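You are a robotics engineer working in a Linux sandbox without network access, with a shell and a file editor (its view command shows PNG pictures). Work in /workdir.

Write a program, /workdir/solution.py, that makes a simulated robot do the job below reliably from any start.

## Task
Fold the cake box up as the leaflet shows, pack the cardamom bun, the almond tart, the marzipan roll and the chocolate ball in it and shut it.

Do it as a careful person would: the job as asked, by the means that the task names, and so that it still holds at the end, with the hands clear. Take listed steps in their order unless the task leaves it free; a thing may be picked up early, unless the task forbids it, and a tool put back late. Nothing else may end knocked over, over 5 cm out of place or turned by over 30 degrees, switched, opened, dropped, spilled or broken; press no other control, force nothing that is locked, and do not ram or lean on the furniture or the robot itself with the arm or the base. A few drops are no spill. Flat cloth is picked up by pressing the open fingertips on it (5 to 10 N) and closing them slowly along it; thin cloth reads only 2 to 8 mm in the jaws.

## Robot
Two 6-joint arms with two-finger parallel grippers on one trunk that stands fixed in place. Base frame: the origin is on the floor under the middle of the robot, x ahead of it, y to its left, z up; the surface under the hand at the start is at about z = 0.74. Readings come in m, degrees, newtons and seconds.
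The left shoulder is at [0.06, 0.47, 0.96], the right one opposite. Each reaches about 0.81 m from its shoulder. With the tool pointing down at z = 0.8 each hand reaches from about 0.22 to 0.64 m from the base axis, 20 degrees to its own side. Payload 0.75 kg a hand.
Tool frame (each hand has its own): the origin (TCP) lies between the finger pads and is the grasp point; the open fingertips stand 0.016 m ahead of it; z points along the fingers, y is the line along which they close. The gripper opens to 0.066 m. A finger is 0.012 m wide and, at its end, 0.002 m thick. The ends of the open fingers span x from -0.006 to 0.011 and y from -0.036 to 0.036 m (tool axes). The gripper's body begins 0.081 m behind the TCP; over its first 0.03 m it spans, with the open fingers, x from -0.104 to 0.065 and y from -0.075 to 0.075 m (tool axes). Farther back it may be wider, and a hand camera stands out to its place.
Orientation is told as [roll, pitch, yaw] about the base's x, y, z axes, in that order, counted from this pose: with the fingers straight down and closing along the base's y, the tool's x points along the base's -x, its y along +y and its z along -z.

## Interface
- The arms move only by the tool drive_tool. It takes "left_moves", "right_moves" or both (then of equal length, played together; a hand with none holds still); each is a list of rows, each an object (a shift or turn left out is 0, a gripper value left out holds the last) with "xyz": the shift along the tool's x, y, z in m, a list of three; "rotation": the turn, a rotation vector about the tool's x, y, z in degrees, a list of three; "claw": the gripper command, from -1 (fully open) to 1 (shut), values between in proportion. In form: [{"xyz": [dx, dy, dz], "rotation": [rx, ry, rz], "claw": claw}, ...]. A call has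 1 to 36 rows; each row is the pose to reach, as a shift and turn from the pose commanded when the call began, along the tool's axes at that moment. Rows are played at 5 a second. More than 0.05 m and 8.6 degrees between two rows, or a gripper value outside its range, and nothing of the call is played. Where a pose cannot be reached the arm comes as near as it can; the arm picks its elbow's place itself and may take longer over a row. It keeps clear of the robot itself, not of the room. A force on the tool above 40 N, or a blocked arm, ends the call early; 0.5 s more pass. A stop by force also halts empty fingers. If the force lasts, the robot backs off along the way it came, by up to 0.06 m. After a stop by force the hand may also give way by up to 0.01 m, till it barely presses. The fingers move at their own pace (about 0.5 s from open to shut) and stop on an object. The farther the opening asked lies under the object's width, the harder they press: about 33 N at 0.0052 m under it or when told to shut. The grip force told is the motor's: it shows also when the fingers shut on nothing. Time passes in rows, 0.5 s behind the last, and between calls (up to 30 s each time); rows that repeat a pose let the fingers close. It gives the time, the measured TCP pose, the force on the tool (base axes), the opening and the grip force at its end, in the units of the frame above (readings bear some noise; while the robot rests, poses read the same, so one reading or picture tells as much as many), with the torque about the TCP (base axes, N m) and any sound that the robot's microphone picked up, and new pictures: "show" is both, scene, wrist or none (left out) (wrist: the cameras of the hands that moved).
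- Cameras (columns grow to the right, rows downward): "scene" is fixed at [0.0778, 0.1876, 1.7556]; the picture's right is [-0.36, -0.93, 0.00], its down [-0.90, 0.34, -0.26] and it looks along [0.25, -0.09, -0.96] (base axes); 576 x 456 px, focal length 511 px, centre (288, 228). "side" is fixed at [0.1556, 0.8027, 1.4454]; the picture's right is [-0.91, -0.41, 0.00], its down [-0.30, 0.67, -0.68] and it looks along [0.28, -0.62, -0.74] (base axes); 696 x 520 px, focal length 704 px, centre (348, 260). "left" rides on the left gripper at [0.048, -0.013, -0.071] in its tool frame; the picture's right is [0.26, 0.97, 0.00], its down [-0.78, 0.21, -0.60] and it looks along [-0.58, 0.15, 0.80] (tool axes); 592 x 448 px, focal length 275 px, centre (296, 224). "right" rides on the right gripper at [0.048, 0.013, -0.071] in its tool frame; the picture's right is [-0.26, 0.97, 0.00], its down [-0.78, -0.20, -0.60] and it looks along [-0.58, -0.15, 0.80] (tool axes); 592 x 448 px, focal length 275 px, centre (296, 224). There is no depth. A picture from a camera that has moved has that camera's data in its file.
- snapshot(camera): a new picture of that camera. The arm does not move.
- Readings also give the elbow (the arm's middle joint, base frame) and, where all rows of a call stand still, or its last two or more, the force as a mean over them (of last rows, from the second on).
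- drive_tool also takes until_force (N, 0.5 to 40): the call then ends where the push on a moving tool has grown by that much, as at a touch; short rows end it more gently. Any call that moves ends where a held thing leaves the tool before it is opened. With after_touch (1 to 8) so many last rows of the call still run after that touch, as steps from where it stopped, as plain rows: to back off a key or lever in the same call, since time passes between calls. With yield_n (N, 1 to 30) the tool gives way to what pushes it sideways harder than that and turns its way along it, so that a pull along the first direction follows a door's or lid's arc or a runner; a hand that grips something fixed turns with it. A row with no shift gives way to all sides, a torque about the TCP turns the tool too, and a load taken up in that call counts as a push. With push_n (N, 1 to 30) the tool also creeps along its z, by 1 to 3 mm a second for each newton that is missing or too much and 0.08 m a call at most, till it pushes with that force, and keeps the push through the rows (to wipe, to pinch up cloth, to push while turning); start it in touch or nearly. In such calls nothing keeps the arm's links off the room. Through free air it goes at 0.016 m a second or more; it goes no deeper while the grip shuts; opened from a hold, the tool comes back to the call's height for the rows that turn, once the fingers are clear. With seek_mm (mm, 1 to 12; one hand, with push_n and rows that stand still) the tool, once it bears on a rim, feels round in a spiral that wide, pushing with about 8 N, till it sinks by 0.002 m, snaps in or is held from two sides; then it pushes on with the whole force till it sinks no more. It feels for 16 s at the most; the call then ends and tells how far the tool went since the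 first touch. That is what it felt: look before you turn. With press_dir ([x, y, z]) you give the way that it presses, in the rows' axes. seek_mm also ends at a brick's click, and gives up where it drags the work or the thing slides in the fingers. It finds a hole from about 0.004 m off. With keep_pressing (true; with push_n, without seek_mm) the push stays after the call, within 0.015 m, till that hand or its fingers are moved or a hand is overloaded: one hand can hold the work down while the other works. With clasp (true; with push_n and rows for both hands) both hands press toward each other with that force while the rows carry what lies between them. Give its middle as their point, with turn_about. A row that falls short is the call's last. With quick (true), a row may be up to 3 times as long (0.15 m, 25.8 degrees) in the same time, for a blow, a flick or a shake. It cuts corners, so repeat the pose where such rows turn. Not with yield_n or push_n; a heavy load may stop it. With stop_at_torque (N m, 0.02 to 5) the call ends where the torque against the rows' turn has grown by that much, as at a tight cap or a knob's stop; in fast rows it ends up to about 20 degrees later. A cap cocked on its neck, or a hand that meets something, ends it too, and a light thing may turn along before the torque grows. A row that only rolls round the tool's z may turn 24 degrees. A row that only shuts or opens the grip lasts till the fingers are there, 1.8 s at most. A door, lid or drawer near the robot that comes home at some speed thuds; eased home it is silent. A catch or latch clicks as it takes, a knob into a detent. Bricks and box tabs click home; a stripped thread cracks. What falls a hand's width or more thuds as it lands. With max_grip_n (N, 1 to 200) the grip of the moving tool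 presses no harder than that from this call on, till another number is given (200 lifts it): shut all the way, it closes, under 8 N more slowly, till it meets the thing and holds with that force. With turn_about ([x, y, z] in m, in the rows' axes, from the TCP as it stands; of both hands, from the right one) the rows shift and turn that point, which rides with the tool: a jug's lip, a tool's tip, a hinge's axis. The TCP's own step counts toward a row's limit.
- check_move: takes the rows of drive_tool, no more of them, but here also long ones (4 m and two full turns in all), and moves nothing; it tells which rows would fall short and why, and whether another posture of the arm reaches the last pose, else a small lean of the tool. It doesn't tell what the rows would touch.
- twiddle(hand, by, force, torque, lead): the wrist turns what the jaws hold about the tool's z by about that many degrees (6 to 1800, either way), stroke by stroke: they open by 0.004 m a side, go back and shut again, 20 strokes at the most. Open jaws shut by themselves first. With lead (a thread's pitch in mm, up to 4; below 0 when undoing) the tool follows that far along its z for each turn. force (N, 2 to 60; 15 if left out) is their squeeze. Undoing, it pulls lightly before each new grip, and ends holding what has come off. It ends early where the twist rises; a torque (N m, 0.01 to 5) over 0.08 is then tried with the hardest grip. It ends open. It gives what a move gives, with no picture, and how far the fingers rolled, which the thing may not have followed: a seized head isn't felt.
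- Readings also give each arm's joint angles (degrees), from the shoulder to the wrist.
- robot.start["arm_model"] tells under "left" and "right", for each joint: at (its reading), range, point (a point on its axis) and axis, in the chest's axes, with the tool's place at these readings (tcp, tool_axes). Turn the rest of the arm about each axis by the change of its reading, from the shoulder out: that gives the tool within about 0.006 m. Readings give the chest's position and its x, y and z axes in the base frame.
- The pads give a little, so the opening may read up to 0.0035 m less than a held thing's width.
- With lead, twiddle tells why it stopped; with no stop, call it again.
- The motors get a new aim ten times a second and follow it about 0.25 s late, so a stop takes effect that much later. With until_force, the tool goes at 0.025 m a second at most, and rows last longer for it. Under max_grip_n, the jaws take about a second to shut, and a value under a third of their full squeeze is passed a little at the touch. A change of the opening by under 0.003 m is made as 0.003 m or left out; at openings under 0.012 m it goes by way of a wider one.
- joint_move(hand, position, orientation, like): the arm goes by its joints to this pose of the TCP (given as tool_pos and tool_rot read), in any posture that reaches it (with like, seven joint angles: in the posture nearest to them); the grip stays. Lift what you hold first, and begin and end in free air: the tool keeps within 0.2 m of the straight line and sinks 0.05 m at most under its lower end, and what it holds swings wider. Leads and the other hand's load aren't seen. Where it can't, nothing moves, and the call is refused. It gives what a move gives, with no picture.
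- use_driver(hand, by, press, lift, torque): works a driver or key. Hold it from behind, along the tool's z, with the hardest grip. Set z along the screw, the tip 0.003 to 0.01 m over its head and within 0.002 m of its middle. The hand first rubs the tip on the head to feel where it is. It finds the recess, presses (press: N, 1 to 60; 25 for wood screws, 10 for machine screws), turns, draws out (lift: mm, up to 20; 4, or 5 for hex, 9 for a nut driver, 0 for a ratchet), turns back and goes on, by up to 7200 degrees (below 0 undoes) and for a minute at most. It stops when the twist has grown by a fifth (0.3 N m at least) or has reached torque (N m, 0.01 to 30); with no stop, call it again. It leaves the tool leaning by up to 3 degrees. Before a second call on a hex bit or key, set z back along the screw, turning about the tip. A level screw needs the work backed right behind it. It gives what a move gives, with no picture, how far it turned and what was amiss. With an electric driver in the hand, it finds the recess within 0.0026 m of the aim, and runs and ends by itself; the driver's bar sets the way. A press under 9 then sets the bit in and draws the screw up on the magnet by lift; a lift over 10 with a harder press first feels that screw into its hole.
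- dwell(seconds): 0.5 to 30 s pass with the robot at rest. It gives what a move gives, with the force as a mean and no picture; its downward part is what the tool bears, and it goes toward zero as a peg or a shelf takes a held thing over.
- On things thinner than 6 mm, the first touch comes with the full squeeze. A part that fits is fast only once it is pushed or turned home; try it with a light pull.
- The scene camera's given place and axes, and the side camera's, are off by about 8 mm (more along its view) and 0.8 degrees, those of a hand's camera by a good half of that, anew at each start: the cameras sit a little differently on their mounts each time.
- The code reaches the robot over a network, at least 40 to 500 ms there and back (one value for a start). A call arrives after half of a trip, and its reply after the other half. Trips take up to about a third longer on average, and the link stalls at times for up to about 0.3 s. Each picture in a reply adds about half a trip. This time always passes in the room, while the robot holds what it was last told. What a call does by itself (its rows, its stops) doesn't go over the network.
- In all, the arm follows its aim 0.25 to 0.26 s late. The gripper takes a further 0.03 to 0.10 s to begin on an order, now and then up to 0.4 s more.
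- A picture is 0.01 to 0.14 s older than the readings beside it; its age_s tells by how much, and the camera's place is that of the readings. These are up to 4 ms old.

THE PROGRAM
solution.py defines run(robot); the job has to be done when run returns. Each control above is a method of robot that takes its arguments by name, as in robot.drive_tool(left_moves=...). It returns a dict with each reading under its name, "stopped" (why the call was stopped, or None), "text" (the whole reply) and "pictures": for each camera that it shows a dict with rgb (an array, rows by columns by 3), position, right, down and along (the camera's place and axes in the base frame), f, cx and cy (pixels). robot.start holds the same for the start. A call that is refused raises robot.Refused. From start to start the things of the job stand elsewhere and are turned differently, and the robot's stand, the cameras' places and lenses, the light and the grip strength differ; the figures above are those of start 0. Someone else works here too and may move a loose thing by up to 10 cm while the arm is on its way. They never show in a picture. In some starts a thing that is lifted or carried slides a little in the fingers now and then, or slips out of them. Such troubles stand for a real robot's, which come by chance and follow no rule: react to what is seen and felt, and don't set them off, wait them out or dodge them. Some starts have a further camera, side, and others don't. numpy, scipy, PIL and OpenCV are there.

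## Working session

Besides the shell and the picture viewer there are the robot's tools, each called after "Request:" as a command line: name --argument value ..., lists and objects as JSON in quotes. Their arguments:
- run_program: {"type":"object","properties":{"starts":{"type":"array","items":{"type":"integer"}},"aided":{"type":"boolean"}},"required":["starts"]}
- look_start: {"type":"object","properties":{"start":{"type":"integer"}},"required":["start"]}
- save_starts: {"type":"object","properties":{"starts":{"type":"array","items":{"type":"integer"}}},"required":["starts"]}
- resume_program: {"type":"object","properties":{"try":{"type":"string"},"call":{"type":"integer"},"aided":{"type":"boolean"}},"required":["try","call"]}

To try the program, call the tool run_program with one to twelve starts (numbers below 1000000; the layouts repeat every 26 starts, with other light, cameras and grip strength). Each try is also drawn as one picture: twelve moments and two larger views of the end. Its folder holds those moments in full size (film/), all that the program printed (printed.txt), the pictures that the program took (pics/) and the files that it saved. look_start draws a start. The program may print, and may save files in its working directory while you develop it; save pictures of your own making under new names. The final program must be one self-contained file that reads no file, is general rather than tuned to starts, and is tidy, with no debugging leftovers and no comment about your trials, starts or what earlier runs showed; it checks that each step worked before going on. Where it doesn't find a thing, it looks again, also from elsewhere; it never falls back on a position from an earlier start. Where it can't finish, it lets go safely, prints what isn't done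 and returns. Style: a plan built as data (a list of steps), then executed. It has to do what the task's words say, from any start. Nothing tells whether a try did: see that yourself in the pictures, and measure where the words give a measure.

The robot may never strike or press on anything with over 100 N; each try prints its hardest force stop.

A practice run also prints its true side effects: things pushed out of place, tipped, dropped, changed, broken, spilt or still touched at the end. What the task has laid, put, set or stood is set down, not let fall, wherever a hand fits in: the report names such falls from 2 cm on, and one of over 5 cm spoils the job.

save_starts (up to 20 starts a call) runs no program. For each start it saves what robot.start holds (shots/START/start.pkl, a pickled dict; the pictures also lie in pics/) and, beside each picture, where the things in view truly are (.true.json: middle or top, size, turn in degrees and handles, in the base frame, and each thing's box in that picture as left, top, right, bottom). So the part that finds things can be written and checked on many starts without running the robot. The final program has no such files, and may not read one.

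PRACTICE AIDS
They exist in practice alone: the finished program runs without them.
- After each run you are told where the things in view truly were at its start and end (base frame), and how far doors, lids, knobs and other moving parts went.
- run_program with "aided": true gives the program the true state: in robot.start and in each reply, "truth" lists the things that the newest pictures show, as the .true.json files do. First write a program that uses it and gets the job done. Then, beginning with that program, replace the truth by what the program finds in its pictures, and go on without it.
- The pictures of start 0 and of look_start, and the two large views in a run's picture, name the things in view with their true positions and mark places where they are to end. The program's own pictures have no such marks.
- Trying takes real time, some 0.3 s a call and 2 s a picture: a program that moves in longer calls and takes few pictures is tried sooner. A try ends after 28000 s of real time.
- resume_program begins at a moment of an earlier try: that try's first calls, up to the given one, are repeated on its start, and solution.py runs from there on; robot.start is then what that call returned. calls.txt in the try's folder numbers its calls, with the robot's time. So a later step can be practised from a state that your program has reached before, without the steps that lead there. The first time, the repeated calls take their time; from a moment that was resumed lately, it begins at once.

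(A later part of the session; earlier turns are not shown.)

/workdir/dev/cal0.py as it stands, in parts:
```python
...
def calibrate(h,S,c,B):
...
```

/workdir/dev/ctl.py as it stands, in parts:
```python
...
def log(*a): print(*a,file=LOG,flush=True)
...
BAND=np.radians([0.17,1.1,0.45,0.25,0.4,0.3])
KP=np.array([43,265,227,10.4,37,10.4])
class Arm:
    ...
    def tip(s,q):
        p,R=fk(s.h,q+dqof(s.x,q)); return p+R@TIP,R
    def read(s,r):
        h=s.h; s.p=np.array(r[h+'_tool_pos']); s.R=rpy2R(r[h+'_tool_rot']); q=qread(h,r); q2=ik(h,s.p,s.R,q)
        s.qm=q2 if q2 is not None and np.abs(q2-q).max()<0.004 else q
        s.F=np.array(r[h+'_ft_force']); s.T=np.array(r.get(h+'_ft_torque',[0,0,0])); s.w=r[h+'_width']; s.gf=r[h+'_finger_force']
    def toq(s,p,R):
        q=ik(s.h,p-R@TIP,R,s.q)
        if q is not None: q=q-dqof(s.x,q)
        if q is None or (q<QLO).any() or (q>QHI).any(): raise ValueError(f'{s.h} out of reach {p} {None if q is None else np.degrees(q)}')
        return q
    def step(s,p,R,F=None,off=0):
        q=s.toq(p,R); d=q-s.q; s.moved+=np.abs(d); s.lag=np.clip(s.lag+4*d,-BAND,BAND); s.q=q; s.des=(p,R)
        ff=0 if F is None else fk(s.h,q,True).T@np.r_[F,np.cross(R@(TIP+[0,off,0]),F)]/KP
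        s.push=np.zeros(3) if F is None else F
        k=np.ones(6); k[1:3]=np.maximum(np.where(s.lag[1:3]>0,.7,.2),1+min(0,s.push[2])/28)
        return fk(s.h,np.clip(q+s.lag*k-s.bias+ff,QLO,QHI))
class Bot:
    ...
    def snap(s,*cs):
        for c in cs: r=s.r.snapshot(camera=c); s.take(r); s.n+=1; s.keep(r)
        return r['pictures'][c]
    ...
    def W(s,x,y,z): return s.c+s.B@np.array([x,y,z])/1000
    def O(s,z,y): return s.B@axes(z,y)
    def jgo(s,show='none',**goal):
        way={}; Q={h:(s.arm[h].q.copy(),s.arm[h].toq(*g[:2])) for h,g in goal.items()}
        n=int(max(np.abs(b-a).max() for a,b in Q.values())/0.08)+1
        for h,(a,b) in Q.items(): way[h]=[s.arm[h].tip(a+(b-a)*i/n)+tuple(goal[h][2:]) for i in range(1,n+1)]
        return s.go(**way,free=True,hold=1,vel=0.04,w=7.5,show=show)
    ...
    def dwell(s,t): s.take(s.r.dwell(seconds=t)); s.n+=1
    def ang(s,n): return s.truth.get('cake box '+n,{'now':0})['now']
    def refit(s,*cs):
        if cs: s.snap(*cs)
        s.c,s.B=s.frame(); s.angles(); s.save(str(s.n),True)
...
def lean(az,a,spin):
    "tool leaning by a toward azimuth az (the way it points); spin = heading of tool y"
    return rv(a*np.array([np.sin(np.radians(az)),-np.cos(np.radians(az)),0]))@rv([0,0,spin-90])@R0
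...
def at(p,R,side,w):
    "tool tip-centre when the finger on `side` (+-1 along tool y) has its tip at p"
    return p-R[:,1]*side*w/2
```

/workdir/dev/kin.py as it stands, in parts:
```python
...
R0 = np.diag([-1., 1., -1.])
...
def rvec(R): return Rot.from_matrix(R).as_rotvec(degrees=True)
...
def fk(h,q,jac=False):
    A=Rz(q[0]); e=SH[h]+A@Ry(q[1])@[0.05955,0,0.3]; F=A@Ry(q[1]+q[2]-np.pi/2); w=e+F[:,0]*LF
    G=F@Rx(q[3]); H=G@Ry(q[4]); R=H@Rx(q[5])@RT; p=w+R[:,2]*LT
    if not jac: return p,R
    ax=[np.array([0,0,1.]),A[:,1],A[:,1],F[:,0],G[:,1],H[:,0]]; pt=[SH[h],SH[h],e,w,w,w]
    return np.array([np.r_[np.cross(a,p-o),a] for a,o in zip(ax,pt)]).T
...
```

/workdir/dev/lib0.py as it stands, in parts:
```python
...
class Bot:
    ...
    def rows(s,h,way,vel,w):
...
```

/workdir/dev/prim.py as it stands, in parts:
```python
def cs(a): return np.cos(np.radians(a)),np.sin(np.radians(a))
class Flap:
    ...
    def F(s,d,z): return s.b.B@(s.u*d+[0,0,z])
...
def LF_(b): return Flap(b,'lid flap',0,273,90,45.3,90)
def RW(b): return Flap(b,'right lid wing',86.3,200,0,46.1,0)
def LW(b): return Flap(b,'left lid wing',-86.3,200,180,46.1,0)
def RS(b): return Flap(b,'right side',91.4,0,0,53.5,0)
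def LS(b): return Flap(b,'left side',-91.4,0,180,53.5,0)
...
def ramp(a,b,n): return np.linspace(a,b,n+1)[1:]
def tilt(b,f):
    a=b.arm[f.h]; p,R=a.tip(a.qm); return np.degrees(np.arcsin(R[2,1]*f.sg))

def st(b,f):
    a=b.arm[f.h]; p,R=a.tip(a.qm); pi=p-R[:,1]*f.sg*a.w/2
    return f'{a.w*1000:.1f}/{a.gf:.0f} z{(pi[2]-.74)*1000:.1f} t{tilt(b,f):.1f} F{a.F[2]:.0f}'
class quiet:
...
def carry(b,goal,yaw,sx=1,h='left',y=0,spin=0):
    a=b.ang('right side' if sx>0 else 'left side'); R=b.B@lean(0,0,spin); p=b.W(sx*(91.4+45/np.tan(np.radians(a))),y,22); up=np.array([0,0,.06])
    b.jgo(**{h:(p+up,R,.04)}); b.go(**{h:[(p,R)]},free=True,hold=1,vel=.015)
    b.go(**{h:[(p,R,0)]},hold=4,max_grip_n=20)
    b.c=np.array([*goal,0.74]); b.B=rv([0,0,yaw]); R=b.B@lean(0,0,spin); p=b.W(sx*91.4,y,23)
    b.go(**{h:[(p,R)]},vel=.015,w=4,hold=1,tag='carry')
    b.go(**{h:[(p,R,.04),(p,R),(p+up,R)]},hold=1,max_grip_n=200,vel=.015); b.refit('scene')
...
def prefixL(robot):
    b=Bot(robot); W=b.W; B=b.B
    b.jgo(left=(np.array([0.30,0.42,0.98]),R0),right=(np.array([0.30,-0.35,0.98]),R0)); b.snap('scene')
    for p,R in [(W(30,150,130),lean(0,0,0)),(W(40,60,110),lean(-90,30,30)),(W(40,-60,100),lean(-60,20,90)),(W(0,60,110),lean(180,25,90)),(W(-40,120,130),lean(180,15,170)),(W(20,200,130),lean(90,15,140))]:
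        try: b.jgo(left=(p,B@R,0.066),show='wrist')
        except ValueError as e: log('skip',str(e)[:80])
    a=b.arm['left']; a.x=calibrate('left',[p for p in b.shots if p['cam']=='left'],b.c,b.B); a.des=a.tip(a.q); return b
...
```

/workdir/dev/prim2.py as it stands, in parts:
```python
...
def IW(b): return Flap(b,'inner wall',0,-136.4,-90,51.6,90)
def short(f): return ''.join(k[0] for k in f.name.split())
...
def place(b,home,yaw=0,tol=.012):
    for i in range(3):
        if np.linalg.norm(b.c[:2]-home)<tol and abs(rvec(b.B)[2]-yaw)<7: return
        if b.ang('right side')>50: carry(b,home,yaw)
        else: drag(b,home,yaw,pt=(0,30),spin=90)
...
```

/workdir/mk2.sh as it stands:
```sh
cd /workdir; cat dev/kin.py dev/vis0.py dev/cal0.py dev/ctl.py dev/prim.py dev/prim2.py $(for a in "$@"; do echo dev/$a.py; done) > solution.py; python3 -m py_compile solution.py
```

```bash
cd /workdir
python3 - <<'EOF'
s=open('dev/ctl.py').read()
s=s.replace("k=np.ones(6); k[1:3]=np.maximum(np.where(s.lag[1:3]>0,.7,.2),1+min(0,s.push[2])/28)","k=np.ones(6); k[1]=max(.55,1+min(0,s.push[2])/28)")
s=s.replace("KP=np.array([43,265,227,10.4,37,10.4])","KP=np.array([43,215,215,10.4,37,10.4])")
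s=s.replace("        s.qm=q2 if q2 is not None and np.abs(q2-q).max()<0.004 else q\n","        q=q2 if q2 is not None and np.abs(q2-q).max()<0.004 else q\n        s.sl=np.clip(getattr(s,'sl',0)+(q-getattr(s,'qm',q))/np.radians(.12),-1,1); s.qm=q\n")
open('dev/ctl.py','w').write(s)
EOF
cat > dev/prim3.py <<'EOF'
def borne(A):
    J=fk(A.h,A.qm,True)[:3,1]; return (-J@A.F-2*A.sl[1]-.9*A.sl[2])/-J[2]
class Press:
    "one hand bears on the table with about N newtons; pose(row, n) gives a way point"
    def __init__(s,b,h,N,pose): s.b=b; s.h=h; s.A=b.arm[h]; s.N=N; s.n=N*.7; s.pose=pose; s.tr=[]
    def go(s,rows,chunk=3,hold=0,gain=.45,show='none',vel=.04,**kw):
        for i in range(0,len(rows),chunk):
            last=i+chunk>=len(rows)
            r=s.b.go(**{s.h:[s.pose(x,s.n) for x in rows[i:i+chunk]]},vel=vel,w=8.01,hold=hold*last,show=show if last else 'none',**kw)
            if r['stopped'] and 'held' not in r['stopped']: s.n*=.75; s.tr.append('X'); continue
            s.e=min(s.N-borne(s.A),(32-np.linalg.norm(s.A.F))*1.5); s.n=np.clip(s.n+np.clip(s.e*gain,-6,6),3,50); s.tr.append(f'{borne(s.A):.0f}')
    def build(s,row):
        s.e=9
        for i in range(6):
            s.go([row],hold=1,gain=.9)
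            if abs(s.e)<2.5: break
        s.tr=[f'n{s.n:.0f}']
    def off(s,up=.08):
        p,R=s.A.des; s.b.go(**{s.h:[(p,R),(p+[0,0,up],R)]},show='wrist',hold=1); s.b.refit('scene')
def seat(b,f,N,d,th=0,w=66):
    def pose(row,n):
        th,w,g=row; return (f.at(d,3+2*cs(th)[1]),f.O(th),None if g is None else g/1000,f.F(0,-n),-f.sg*w/2000)
    p,R,_,_,o=pose((th,w,w),0)
    b.jgo(**{f.h:(p+[0,0,.07]-R[:,1]*o,R,w/1000)})
    b.go(**{f.h:[(p+[0,0,.01],R,None,None,o)]},free=True,hold=1)
    b.go(**{f.h:[(p,R,None,None,o)]},vel=.004)
    P=Press(b,f.h,N,pose); P.build((th,w,None)); return P
def leave(P,th):
    w=P.A.w*1000; ws=np.linspace(w,66,max(3,int(th/7)+2))[1:]; P.n*=.55
    P.go([(th,ws[0],ws[0])]+[(a,x,x) for a,x in zip(ramp(th,0,len(ws)),ws)],chunk=30,max_grip_n=200); P.off()
def first4(b,f,N=24,G=10,D=4,top=34):
    A=b.arm[f.h]; L=f.L; w=min(66,L+D+5); w1=L+D; a=-1.3; P=seat(b,f,N,-D,a,w)
    drop=lambda: -np.radians(tilt(b,f))*w; tq=lambda: A.T@A.R[:,0]*f.sg; T0=tq()
    for i in range(12):
        if abs(tq()-T0)>.35 and drop()>1.9 or drop()>2.9: break
        a-=np.clip((2.2-drop())*.6,.25,.7); P.go([(a,w,None)],hold=1,gain=.3)
    o=[P.tr[0],f'a{a:.1f} {drop():.1f}:{tq()-T0:.2f}']; P.tr=[]
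    P.go([(a,x,w1-10) for x in (w,(w+w1)/2,w1)],hold=6,max_grip_n=G)
    o+=[f'| {A.w*1000-w1:.1f}/{A.gf:.0f} {drop():.1f}']
    for c in ramp(a,top,6):
        w=A.w*1000
        if A.gf<2 and w<w1-D-2 or w<w1-8: break
        P.go([(x,w,None) for x in ramp(a,c,6 if a<10 else 3)],chunk=9,show='wrist' if c>top-1 else 'none'); a=c
        o+=[f'{A.w*1000-w1:.1f}/{A.gf:.0f}']
    m=f.ang(); tr=P.tr[:]; leave(P,max(a,1)); log('---',b.n,short(f),G,*o,'F',*tr,m,'=>',f.ang())
def again(b,f,N=22,G=6,top=45,Dm=22,wait=1):
    A=b.arm[f.h]; L=f.L; rho=f.ang(); D=min(Dm,61-L*cs(rho)[0],rho*.6); P=seat(b,f,N,-D)
    w=D+L*cs(rho)[0]; P.go([(0,x,0) for x in ramp(66,w,3)],hold=6,max_grip_n=G); o=[f'D{D:.0f} {A.w*1000-w:.0f}/{A.gf:.0f} |']
    e=np.sqrt(max(0,L*L-min(L,A.w*1000-D+1)**2))
    def wid(t): c,s=cs(t); return D*c+np.sqrt(max(4,L*L-(e+D*s)**2))
    for a,c in zip(np.linspace(0,top,7),ramp(0,top,6)):
        k=A.w*1000-wid(a); P.go([(t,max(3,wid(t)+k),None) for t in ramp(a,c,3)]); o+=[f'{A.w*1000:.0f}/{A.gf:.0f}']
    P.go([(top,A.w*1000,None)],hold=wait*5,show='wrist'); m=f.ang(); tr=P.tr[:]
    leave(P,top); log('---',b.n,'  again',*o,'F',*tr,m,'=>',f.ang())
def fold(b,f,goal=152,N=19,G=20,top=42,wait=6):
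    A=b.arm[f.h]; D=min(42,60-f.L*cs(f.ang())[0]); P=seat(b,f,N,-D); w=(D-1)*cs(goal)[1]/cs(goal-top)[1]
    P.go([(t,66,None) for t in ramp(0,top,10)],chunk=2)
    P.go([(top,x,x) for x in ramp(66,w,12)],hold=3,max_grip_n=G); o=[goal,f'D{D:.0f} w{w:.0f}',st(b,f),'F',*P.tr]
    b.dwell(wait); b.snap('left'); sd=f.name.split()[0]; o+=['|',f.ang()]; P.n*=.6
    P.go([(top,x,x) for x in ramp(w,66,6)]+[(t,66,None) for t in ramp(top,0,6)],chunk=30,max_grip_n=200); P.off()
    log('---',b.n,'  fold',*o,'=>',f.ang(),b.ang(sd+' front ear') if 'side' in f.name else '',np.round(b.c[:2]*1000))
def ear(b,sx,sy,a1=160,R=44,N=22,h='left',wait=3,r=28,lift=7):
    name=('right' if sx>0 else 'left')+(' back' if sy>0 else ' front')+' ear'; A=b.arm[h]; side=name.split()[0]+' side'
    ab=b.ang(name); a0=max(0,ab); out=max(0,50*cs(b.ang(side))[0])
    u=lambda a: np.array([-sx*cs(a)[1],sy*cs(a)[0]]); O=np.array([sx*91.4,sy*73.3]); Pt=O+R*u(a1)
    hd=lambda v: np.degrees(np.arctan2(v[1],v[0])); sl=hd(u(a0-80))
    path=[]; aa=np.linspace(a0,a1-5,15)
    for a in aa:
        C=O+np.interp(a,[a0,a1],[r,R])*u(a)+(3+max(0,out*cs(a)[0])*.5)*u(a-90); v=C-Pt; path.append((hd(v),min(66,np.linalg.norm(v))))
    S=np.degrees(np.unwrap(np.radians([sl]+[p[0] for p in path]))); Wd=[66]+[p[1] for p in path]
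    def pose(row,n=0,z=3):
        s,w,a=row; d=np.array(cs(s)); k=np.array([sx*np.interp(a,[35,90],[-7,3]),0]); v=k-d*(k@d)+lift*d
        return (b.W(*Pt,z),b.B@lean(hd(v),np.linalg.norm(v),s+180*flip),w/1000,[0,0,-n],(-1 if flip==0 else 1)*w/2000)
    cost=[]
    for flip in (0,1):
        try: cost.append(abs(np.unwrap([A.toq(*pose((s,0,0))[:2])[5] for s in S])).max())
        except ValueError: cost.append(9)
    flip=int(np.argmin(cost)); r0=(sl,66,a0)
    p,Rr,_,_,o=pose(r0,z=85); b.jgo(**{h:(p-Rr[:,1]*o,Rr,.066)})
    b.go(**{h:[pose(r0,z=12)]},free=True,hold=1,vel=.02); b.go(**{h:[pose(r0)]},vel=.004)
    P=Press(b,h,N,pose); P.build(r0); o=[flip,round(ab)]; rows=list(zip(S[1:],Wd[1:],aa))
    P.go(rows[:9],vel=.025,show='wrist'); o+=[round(b.ang(name)),round(b.ang(side))]
    P.go(rows[9:],vel=.025,hold=wait*5,show='wrist'); o+=['|',round(b.ang(name)),round(b.ang(side)),f'{A.w*1000:.0f}/{A.gf:.0f} F',*P.tr]
    k=int(np.argmin(np.abs(aa-.52*a1))); s=S[1+k]; w=min(66,Wd[1+k]+12); P.n*=.7
    P.go([(a,x,99) for a,x in zip(ramp(S[-1],s,6),ramp(Wd[-1],w,6))],chunk=9,vel=.02); P.off(.085)
    log('---',b.n,name,*o,'=>',b.ang(name),b.ang(side),np.round(b.c[:2]*1000),round(rvec(b.B)[2]))
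def raise_(b,F,home,goal,yaw=0,tol=.012):
    k=0
    for i in range(9):
        a=F(b).ang()
        if a>=goal: return True
        place(b,home,yaw,tol)
        if a<7: first4(b,F(b),G=(9,8,11)[i%3],top=34 if F is not IW else 44)
        elif a<62: again(b,F(b))
        else:
            fold(b,F(b),min(160,max(140,goal+67+3*k))); k+=1
            if k>2: return
EOF
cat > dev/e43.py <<'EOF'
def prefix2(robot):
    b=prefixL(robot); b.jgo(left=(np.array([0.30,0.42,0.98]),R0)); W=b.W; B=b.B
    for p,R in [(W(40,-150,130),lean(90,20,90)),(W(40,-60,100),lean(70,40,130)),(W(0,-70,110),lean(110,35,180)),(W(0,-100,90),lean(90,35,60)),(W(-20,-170,110),lean(90,5,170)),(W(-30,-160,120),lean(120,20,0))]:
        try: b.jgo(right=(p,B@R,0.066),show='wrist')
        except ValueError as e: log('--- skip',str(e)[:80])
    a=b.arm['right']; a.x=calibrate('right',[p for p in b.shots if p['cam']=='right'],b.c,b.B); a.des=a.tip(a.q)
    b.jgo(right=(np.array([0.30,-0.35,0.98]),R0)); return b
def upright(b,sx):
    carry(b,b.c[:2],rvec(b.B)[2],sx)
def run(robot):
    b=prefix2(robot)
    with quiet():
      try:
        P1=(.36,.19); P2=(.418,.21)
        raise_(b,RS,P1,60,tol=.025); raise_(b,RW,(.36,.15),65,6,.02); raise_(b,LF_,(.37,.16),65,3,.03)
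        raise_(b,LS,P2,60); raise_(b,LW,P2,65); raise_(b,IW,P2,7,tol=.02)
        P1=(.39,.22)
        raise_(b,LS,P1,86,tol=.018); raise_(b,RS,P1,86,tol=.03)
        for sx,sy in ((-1,1),(-1,-1),(1,1),(1,-1)):
            place(b,P1 if sx<0 else (.36,.225),tol=.02); ear(b,sx,sy)
        upright(b,-1); carry(b,(.335,.11),-5); b.refit('scene'); log('---',b.n,'done')
      except ValueError as e: log('---',b.n,str(e)[:200])
EOF
sed -i 's#dev/prim2.py#dev/prim2.py dev/prim3.py#' mk2.sh; ./mk2.sh e43
```

```text
(no output)
```

```bash
cd /workdir; ls; cat mk2.sh; cat lgs.sh
```

```text
__pycache__
dev
geo.py
lg.sh
lg2.sh
lg3.sh
lgs.sh
mk.sh
mk2.sh
pics
rect.py
runs
shots
solution.py
start0
v
cd /workdir; cat dev/kin.py dev/vis0.py dev/cal0.py dev/ctl.py dev/prim.py dev/prim2.py dev/prim3.py $(for a in "$@"; do echo dev/$a.py; done) > solution.py; python3 -m py_compile solution.py
# ./lgs.sh nruns width [pattern]: the '---' lines of the last nruns runs
for d in $(ls -d /workdir/runs/* | tail -$1); do echo "## $(basename $d)"; grep -E -- "${3:-^---|^STOP|^CAL}" $d/log.txt | sed -E "s/ +/ /g; s/'//g; s/\[ /[/g; s/\. / /g; s/\.\]/]/g; s/STOP stopped in row/STOP/" | cut -c1-$2; done
```

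```bash
cd /workdir; wc -l dev/*.py; cat dev/ctl.py
```

```text
     8 dev/a1.py
    13 dev/a10.py
     9 dev/a11.py
    17 dev/a12.py
    13 dev/a2.py
    18 dev/a3.py
    40 dev/a4.py
    29 dev/a5.py
    61 dev/a6.py
    27 dev/a7.py
    10 dev/a8.py
     9 dev/a9.py
    47 dev/cal0.py
     7 dev/crop.py
   163 dev/ctl.py
    48 dev/dry.py
    14 dev/e1.py
    24 dev/e10.py
     3 dev/e11.py
    10 dev/e12.py
     9 dev/e13.py
    17 dev/e14.py
    14 dev/e15.py
    17 dev/e16.py
    26 dev/e17.py
     8 dev/e18.py
     9 dev/e19.py
    21 dev/e2.py
    13 dev/e20.py
    13 dev/e21.py
    20 dev/e22.py
    27 dev/e23.py
     6 dev/e24.py
     8 dev/e25.py
    25 dev/e26.py
    10 dev/e27.py
    12 dev/e28.py
     9 dev/e29.py
    23 dev/e3.py
    10 dev/e30.py
    17 dev/e31.py
     4 dev/e32.py
    19 dev/e33.py
    13 dev/e34.py
     3 dev/e35.py
    12 dev/e36.py
    12 dev/e37.py
    12 dev/e38.py
    17 dev/e39.py
    15 dev/e4.py
    18 dev/e40.py
    20 dev/e41.py
    19 dev/e42.py
    22 dev/e43.py
    15 dev/e5.py
    20 dev/e6.py
    19 dev/e7.py
    19 dev/e8.py
    21 dev/e9.py
    37 dev/kin.py
    90 dev/lib0.py
    15 dev/mont.py
   286 dev/prim.py
   100 dev/prim2.py
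    97 dev/prim3.py
     7 dev/t1.py
     9 dev/t2.py
    13 dev/t3.py
    68 dev/vis0.py
  1886 total
import copy
DATA=[]
LOG=open('log.txt','w')
def log(*a): print(*a,file=LOG,flush=True)
def claw(w): return float(np.clip(1-2*w/0.066,-1,1))
BAND=np.radians([0.17,1.1,0.45,0.25,0.4,0.3])
KP=np.array([43,215,215,10.4,37,10.4])
class Arm:
    push=np.zeros(3)
    def __init__(s,h,r):
        s.h=h; s.read(r); s.q=s.qm.copy(); s.lag=np.zeros(6); s.bias=np.zeros(6); s.cmd=fk(h,s.q); s.moved=np.zeros(6); s.x=np.zeros(18); s.des=s.tip(s.q)
    def tip(s,q):
        p,R=fk(s.h,q+dqof(s.x,q)); return p+R@TIP,R
    def read(s,r):
        h=s.h; s.p=np.array(r[h+'_tool_pos']); s.R=rpy2R(r[h+'_tool_rot']); q=qread(h,r); q2=ik(h,s.p,s.R,q)
        q=q2 if q2 is not None and np.abs(q2-q).max()<0.004 else q
        s.sl=np.clip(getattr(s,'sl',0)+(q-getattr(s,'qm',q))/np.radians(.12),-1,1); s.qm=q
        s.F=np.array(r[h+'_ft_force']); s.T=np.array(r.get(h+'_ft_torque',[0,0,0])); s.w=r[h+'_width']; s.gf=r[h+'_finger_force']
    def toq(s,p,R):
        q=ik(s.h,p-R@TIP,R,s.q)
        if q is not None: q=q-dqof(s.x,q)
        if q is None or (q<QLO).any() or (q>QHI).any(): raise ValueError(f'{s.h} out of reach {p} {None if q is None else np.degrees(q)}')
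        return q
    def step(s,p,R,F=None,off=0):
        q=s.toq(p,R); d=q-s.q; s.moved+=np.abs(d); s.lag=np.clip(s.lag+4*d,-BAND,BAND); s.q=q; s.des=(p,R)
        ff=0 if F is None else fk(s.h,q,True).T@np.r_[F,np.cross(R@(TIP+[0,off,0]),F)]/KP
        s.push=np.zeros(3) if F is None else F
        k=np.ones(6); k[1]=max(.55,1+min(0,s.push[2])/28)
        return fk(s.h,np.clip(q+s.lag*k-s.bias+ff,QLO,QHI))
class Bot:
    def __init__(s, robot):
        s.r=robot; s.arm={h:Arm(h,robot.start) for h in SH}; s.truth={}; s.take(robot.start); s.n=0; s.shots=[]; s.c,s.B=s.frame()
    def take(s,r):
        s.last=r
        for a in s.arm.values():
            if 'left_tool_pos' in r: a.read(r)
        for t in r.get('truth') or []: s.truth[t['name']]=t
        if r.get('truth') and r.get('pictures'): s.fresh={t['name']:t for t in r['truth']}
    def poses(s,h,way,vel,w):
        "way points: (p,R,grip,F,off): p is the place of the point `off` along tool y from the tips' middle"
        p,R=s.arm[h].des; out=[]; F=s.arm[h].push
        for q in way:
            p1,R1=np.array(q[0],float),q[1]; g=q[2] if len(q)>2 else None; F1=np.array(q[3],float) if len(q)>3 and q[3] is not None else np.zeros(3); off=q[4] if len(q)>4 else 0
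            d=rvec(R.T@R1); p=p+R[:,1]*off
            n=max(1,int(np.ceil(max(np.linalg.norm(p1-p)/vel,np.linalg.norm(d)/w)-1e-6)))
            for i in range(1,n+1): Ri=R@rv(d*i/n); out.append((p+(p1-p)*i/n-Ri[:,1]*off,Ri,g,F+(F1-F)*i/n,off))
            p,R,F=p1-R1[:,1]*off,R1,F1
        return out
    def go(s,left=None,right=None,vel=0.025,w=5,show='none',hold=0,free=False,tag='',**kw):
        old={h:copy.deepcopy(a.__dict__) for h,a in s.arm.items()}; n0=s.n
        try: return s.go_(left,right,vel,w,show,hold,free,tag,**kw)
        except ValueError:
            if s.n<=n0+1:
                for h,a in s.arm.items(): a.__dict__=old[h]
            raise
    def go_(s,left,right,vel,w,show,hold,free,tag,**kw):
        P={h:s.poses(h,wy,vel,w) for h,wy in (('left',left),('right',right)) if wy}
        n=max(len(v) for v in P.values())+hold
        for h in P:
            P[h]+= [P[h][-1]]*(n-len(P[h])); a=s.arm[h]; a.moved[:]=0
            a.off=P[h][-1][4]; P[h]=[a.step(p,R,F,o)+(g,) for p,R,g,F,o in P[h]]
        def fill():
          while True:
            bad=None; prev={h:s.arm[h].cmd+(None,) for h in P}
            for i in range(len(P[h])):
                if any(np.linalg.norm(P[k][i][0]-prev[k][0])>0.049 or np.linalg.norm(rvec(prev[k][1].T@P[k][i][1]))>8.4 for k in P): bad=i; break
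                prev={k:P[k][i] for k in P}
            if bad is None: break
            for k in P:
                (p0,Ra,g0),(p1,Rb,g1)=prev[k],P[k][bad]; P[k].insert(bad,((p0+p1)/2,Ra@rv(rvec(Ra.T@Rb)/2),g1))
        h=list(P)[0]; again=0
        while P[h]:
            fill(); n=len(P[h]); a={}; j=1
            while j<min(n,36) and all(np.linalg.norm(rvec(s.arm[k].cmd[1].T@P[k][j][1]))<150 for k in P): j+=1
            for k in P:
                p0,Rc=s.arm[k].cmd; rr=[]
                for p,R,g in P[k][:j]:
                    row={'xyz':(Rc.T@(p-p0)).tolist(),'rotation':rvec(Rc.T@R).tolist()}
                    if g is not None: row['claw']=claw(g)
                    rr.append(row)
                a[k+'_moves']=rr
            t=s.r.check_move(**a)['text']; s.n+=1
            if 'short' in t: raise ValueError(tag+' '+t[:300])
            if show!='none' and j>=n: a['show']=show
            r=s.r.drive_tool(**a,**kw); s.take(r); s.n+=1; s.keep(r)
            for k in P: s.arm[k].cmd=P[k][j-1][:2]
            extra=[l for l in r['text'].split('\n') if not l.startswith(('left','right','time_s','chest','stops so far','stopped in row')) or 'short' in l]
            if extra: log('TEXT',extra)
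            if r['stopped']:
                log('STOP',r['stopped'][:60])
                for k in P: s.arm[k].cmd=fk(k,s.arm[k].qm)
                if 'held' in r['stopped'] and again<3: again+=1; j=min(j,int(r['stopped'].split()[3]))-1
                else:
                    for k in P: a=s.arm[k]; a.q=a.qm.copy(); a.lag[:]=0; a.bias[:]=0; a.des=a.tip(a.q); a.push=np.zeros(3)
                    break
            for k in P: P[k]=P[k][j:]
        for h in P:
            a=s.arm[h]; p,R=a.tip(a.qm)
            log(s.n,tag,h[0],r['time_s'],np.round(s.B.T@(p+R[:,1]*np.sign(a.off)*a.w/2-s.c)*1000,1),'e',np.round(s.B.T@(p-a.des[0])*1000,1),np.round(s.B.T@rvec(R@a.des[1].T),1),'F',np.round(s.B.T@a.F),'w',a.w,a.gf)
            DATA.append(dict(h=h,tag=tag,qc=ik(h,*a.cmd,a.qm),qm=a.qm,q=a.q,F=a.F,T=a.T,lag=a.lag.copy(),push=a.push,moved=a.moved.copy(),stop=r['stopped'],w=a.w,gf=a.gf,x=a.x))
            if free: a.bias+=np.where(a.moved>BAND,0.4,0)*(a.qm-a.q)
        return r
    def keep(s,r):
        for c,p in (r.get('pictures') or {}).items():
            s.shots.append(dict(p,cam=c,n=s.n,q={h:a.qm for h,a in s.arm.items()},lag={h:a.lag.copy() for h,a in s.arm.items()},w={h:a.w for h,a in s.arm.items()},truth=dict(s.truth)))
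    def snap(s,*cs):
        for c in cs: r=s.r.snapshot(camera=c); s.take(r); s.n+=1; s.keep(r)
        return r['pictures'][c]
    def frame(s):
        T=s.fresh; flat=lambda *ns: all(abs(s.ang(n))<2.5 for n in ns); A=[];P=[];D=[]
        K={'right side':(91.4,0,-90),'left side':(-91.4,0,90),'front wall':(0,-76.5,180),'back wall':(0,76.6,0)}
        if flat('front wall'): K['wall top']=(0,-129.7,180)
        if flat('back wall'): K['lid']=(0,130,0)
        if flat('back wall','lid'): K.update({'right lid wing':(86.3,201.5,-90),'left lid wing':(-86.3,201.5,90),'lid flap':(0,273,0)})
        if 'cake box' in T: A.append(0); P.append(complex(*T['cake box']['centre'][:2])); D.append(np.exp(1j*np.radians(T['cake box']['yaw'])))
        for k,(x,y,a) in K.items():
            t=T.get('cake box '+k)
            if t: A.append(complex(x,y)/1000); P.append(complex(*t['pivot'][:2])); D.append(complex(*t['axis'][:2])*np.exp(-1j*np.radians(a)))
        if not A: return s.c,s.B
        A=np.array(A);P=np.array(P); r=((P-P.mean())*np.conj(A-A.mean())).sum()+np.mean(D)*.015; r/=abs(r); c=P.mean()-r*A.mean()
        return np.array([c.real,c.imag,0.74]),Rz(np.angle(r))
    def angles(s):
        log('  ANG',s.n,{''.join(w[0] for w in n[9:].split()):t['now'] for n,t in s.truth.items() if 'now' in t and abs(t['now'])>1.4}, np.round(s.frame()[0][:2]*1000),round(rvec(s.frame()[1])[2],1),s.truth['cake box']['tilt'] or '')
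    def dump(s): pickle.dump(s.shots,open('shots.pkl','wb'))
    def W(s,x,y,z): return s.c+s.B@np.array([x,y,z])/1000
    def O(s,z,y): return s.B@axes(z,y)
    def jgo(s,show='none',**goal):
        way={}; Q={h:(s.arm[h].q.copy(),s.arm[h].toq(*g[:2])) for h,g in goal.items()}
        n=int(max(np.abs(b-a).max() for a,b in Q.values())/0.08)+1
        for h,(a,b) in Q.items(): way[h]=[s.arm[h].tip(a+(b-a)*i/n)+tuple(goal[h][2:]) for i in range(1,n+1)]
        return s.go(**way,free=True,hold=1,vel=0.04,w=7.5,show=show)
    def sync(s,h,up=0.02):
        a=s.arm[h]; p=a.p+[0,0,up]; R=a.R; r=s.r.joint_move(hand=h,position=p.tolist(),orientation=Rot.from_matrix(R@R0.T).as_euler('xyz',degrees=True).tolist()); s.take(r); s.n+=1
        a.cmd=(p,R); a.q=ik(h,p,R,a.qm); a.lag[:]=0; a.bias[:]=0; a.des=a.tip(a.q); a.push=np.zeros(3); log('SYNC',a.p-p)
    def dwell(s,t): s.take(s.r.dwell(seconds=t)); s.n+=1
    def ang(s,n): return s.truth.get('cake box '+n,{'now':0})['now']
    def refit(s,*cs):
        if cs: s.snap(*cs)
        s.c,s.B=s.frame(); s.angles(); s.save(str(s.n),True)
    def save(s,name,q=False):
        pickle.dump(dict(arm={h:a.__dict__ for h,a in s.arm.items()},truth=s.truth,n=s.n,c=s.c,B=s.B),open(name+'.ck','wb')); q or log('CHECKPOINT',name,s.n)
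def load(robot,f):
    d=pickle.load(open('/workdir/runs/'+f+'.ck','rb')); b=Bot.__new__(Bot); b.r=robot; b.shots=[]; b.arm={}
    for h,v in d.pop('arm').items(): b.arm[h]=Arm.__new__(Arm); b.arm[h].__dict__=v
    b.__dict__.update(d); b.fresh=b.truth; return b
def lean(az,a,spin):
    "tool leaning by a toward azimuth az (the way it points); spin = heading of tool y"
    return rv(a*np.array([np.sin(np.radians(az)),-np.cos(np.radians(az)),0]))@rv([0,0,spin-90])@R0
def prefix(robot):
    b=Bot(robot); W=b.W; B=b.B
    park={'left':(np.array([0.30,0.42,0.98]),R0),'right':(np.array([0.30,-0.35,0.98]),R0)}
    b.jgo(**park); b.snap('scene','side')
    for p,R in [(W(50,150,130),lean(0,0,0)),(W(60,60,110),lean(-90,30,30)),(W(60,-60,100),lean(-60,20,90)),(W(20,60,110),lean(180,25,90)),(W(-40,120,130),lean(180,15,170)),(W(40,200,130),lean(90,15,140))]:
        b.jgo(left=(p,B@R,0.066),show='wrist')
    b.jgo(left=park['left'])
    for p,R in [(W(60,-120,130),lean(90,15,90)),(W(60,-20,100),lean(70,40,130)),(W(0,-30,110),lean(110,30,180)),(W(20,-80,90),lean(90,35,60)),(W(-20,-160,110),lean(90,5,170))]:
        b.jgo(right=(p,B@R,0.066),show='wrist')
    for h,a in b.arm.items(): a.x=calibrate(h,[p for p in b.shots if p['cam']==h],b.c,b.B); a.des=a.tip(a.q)
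    b.save('cal'); return b

def at(p,R,side,w):
    "tool tip-centre when the finger on `side` (+-1 along tool y) has its tip at p"
    return p-R[:,1]*side*w/2
```

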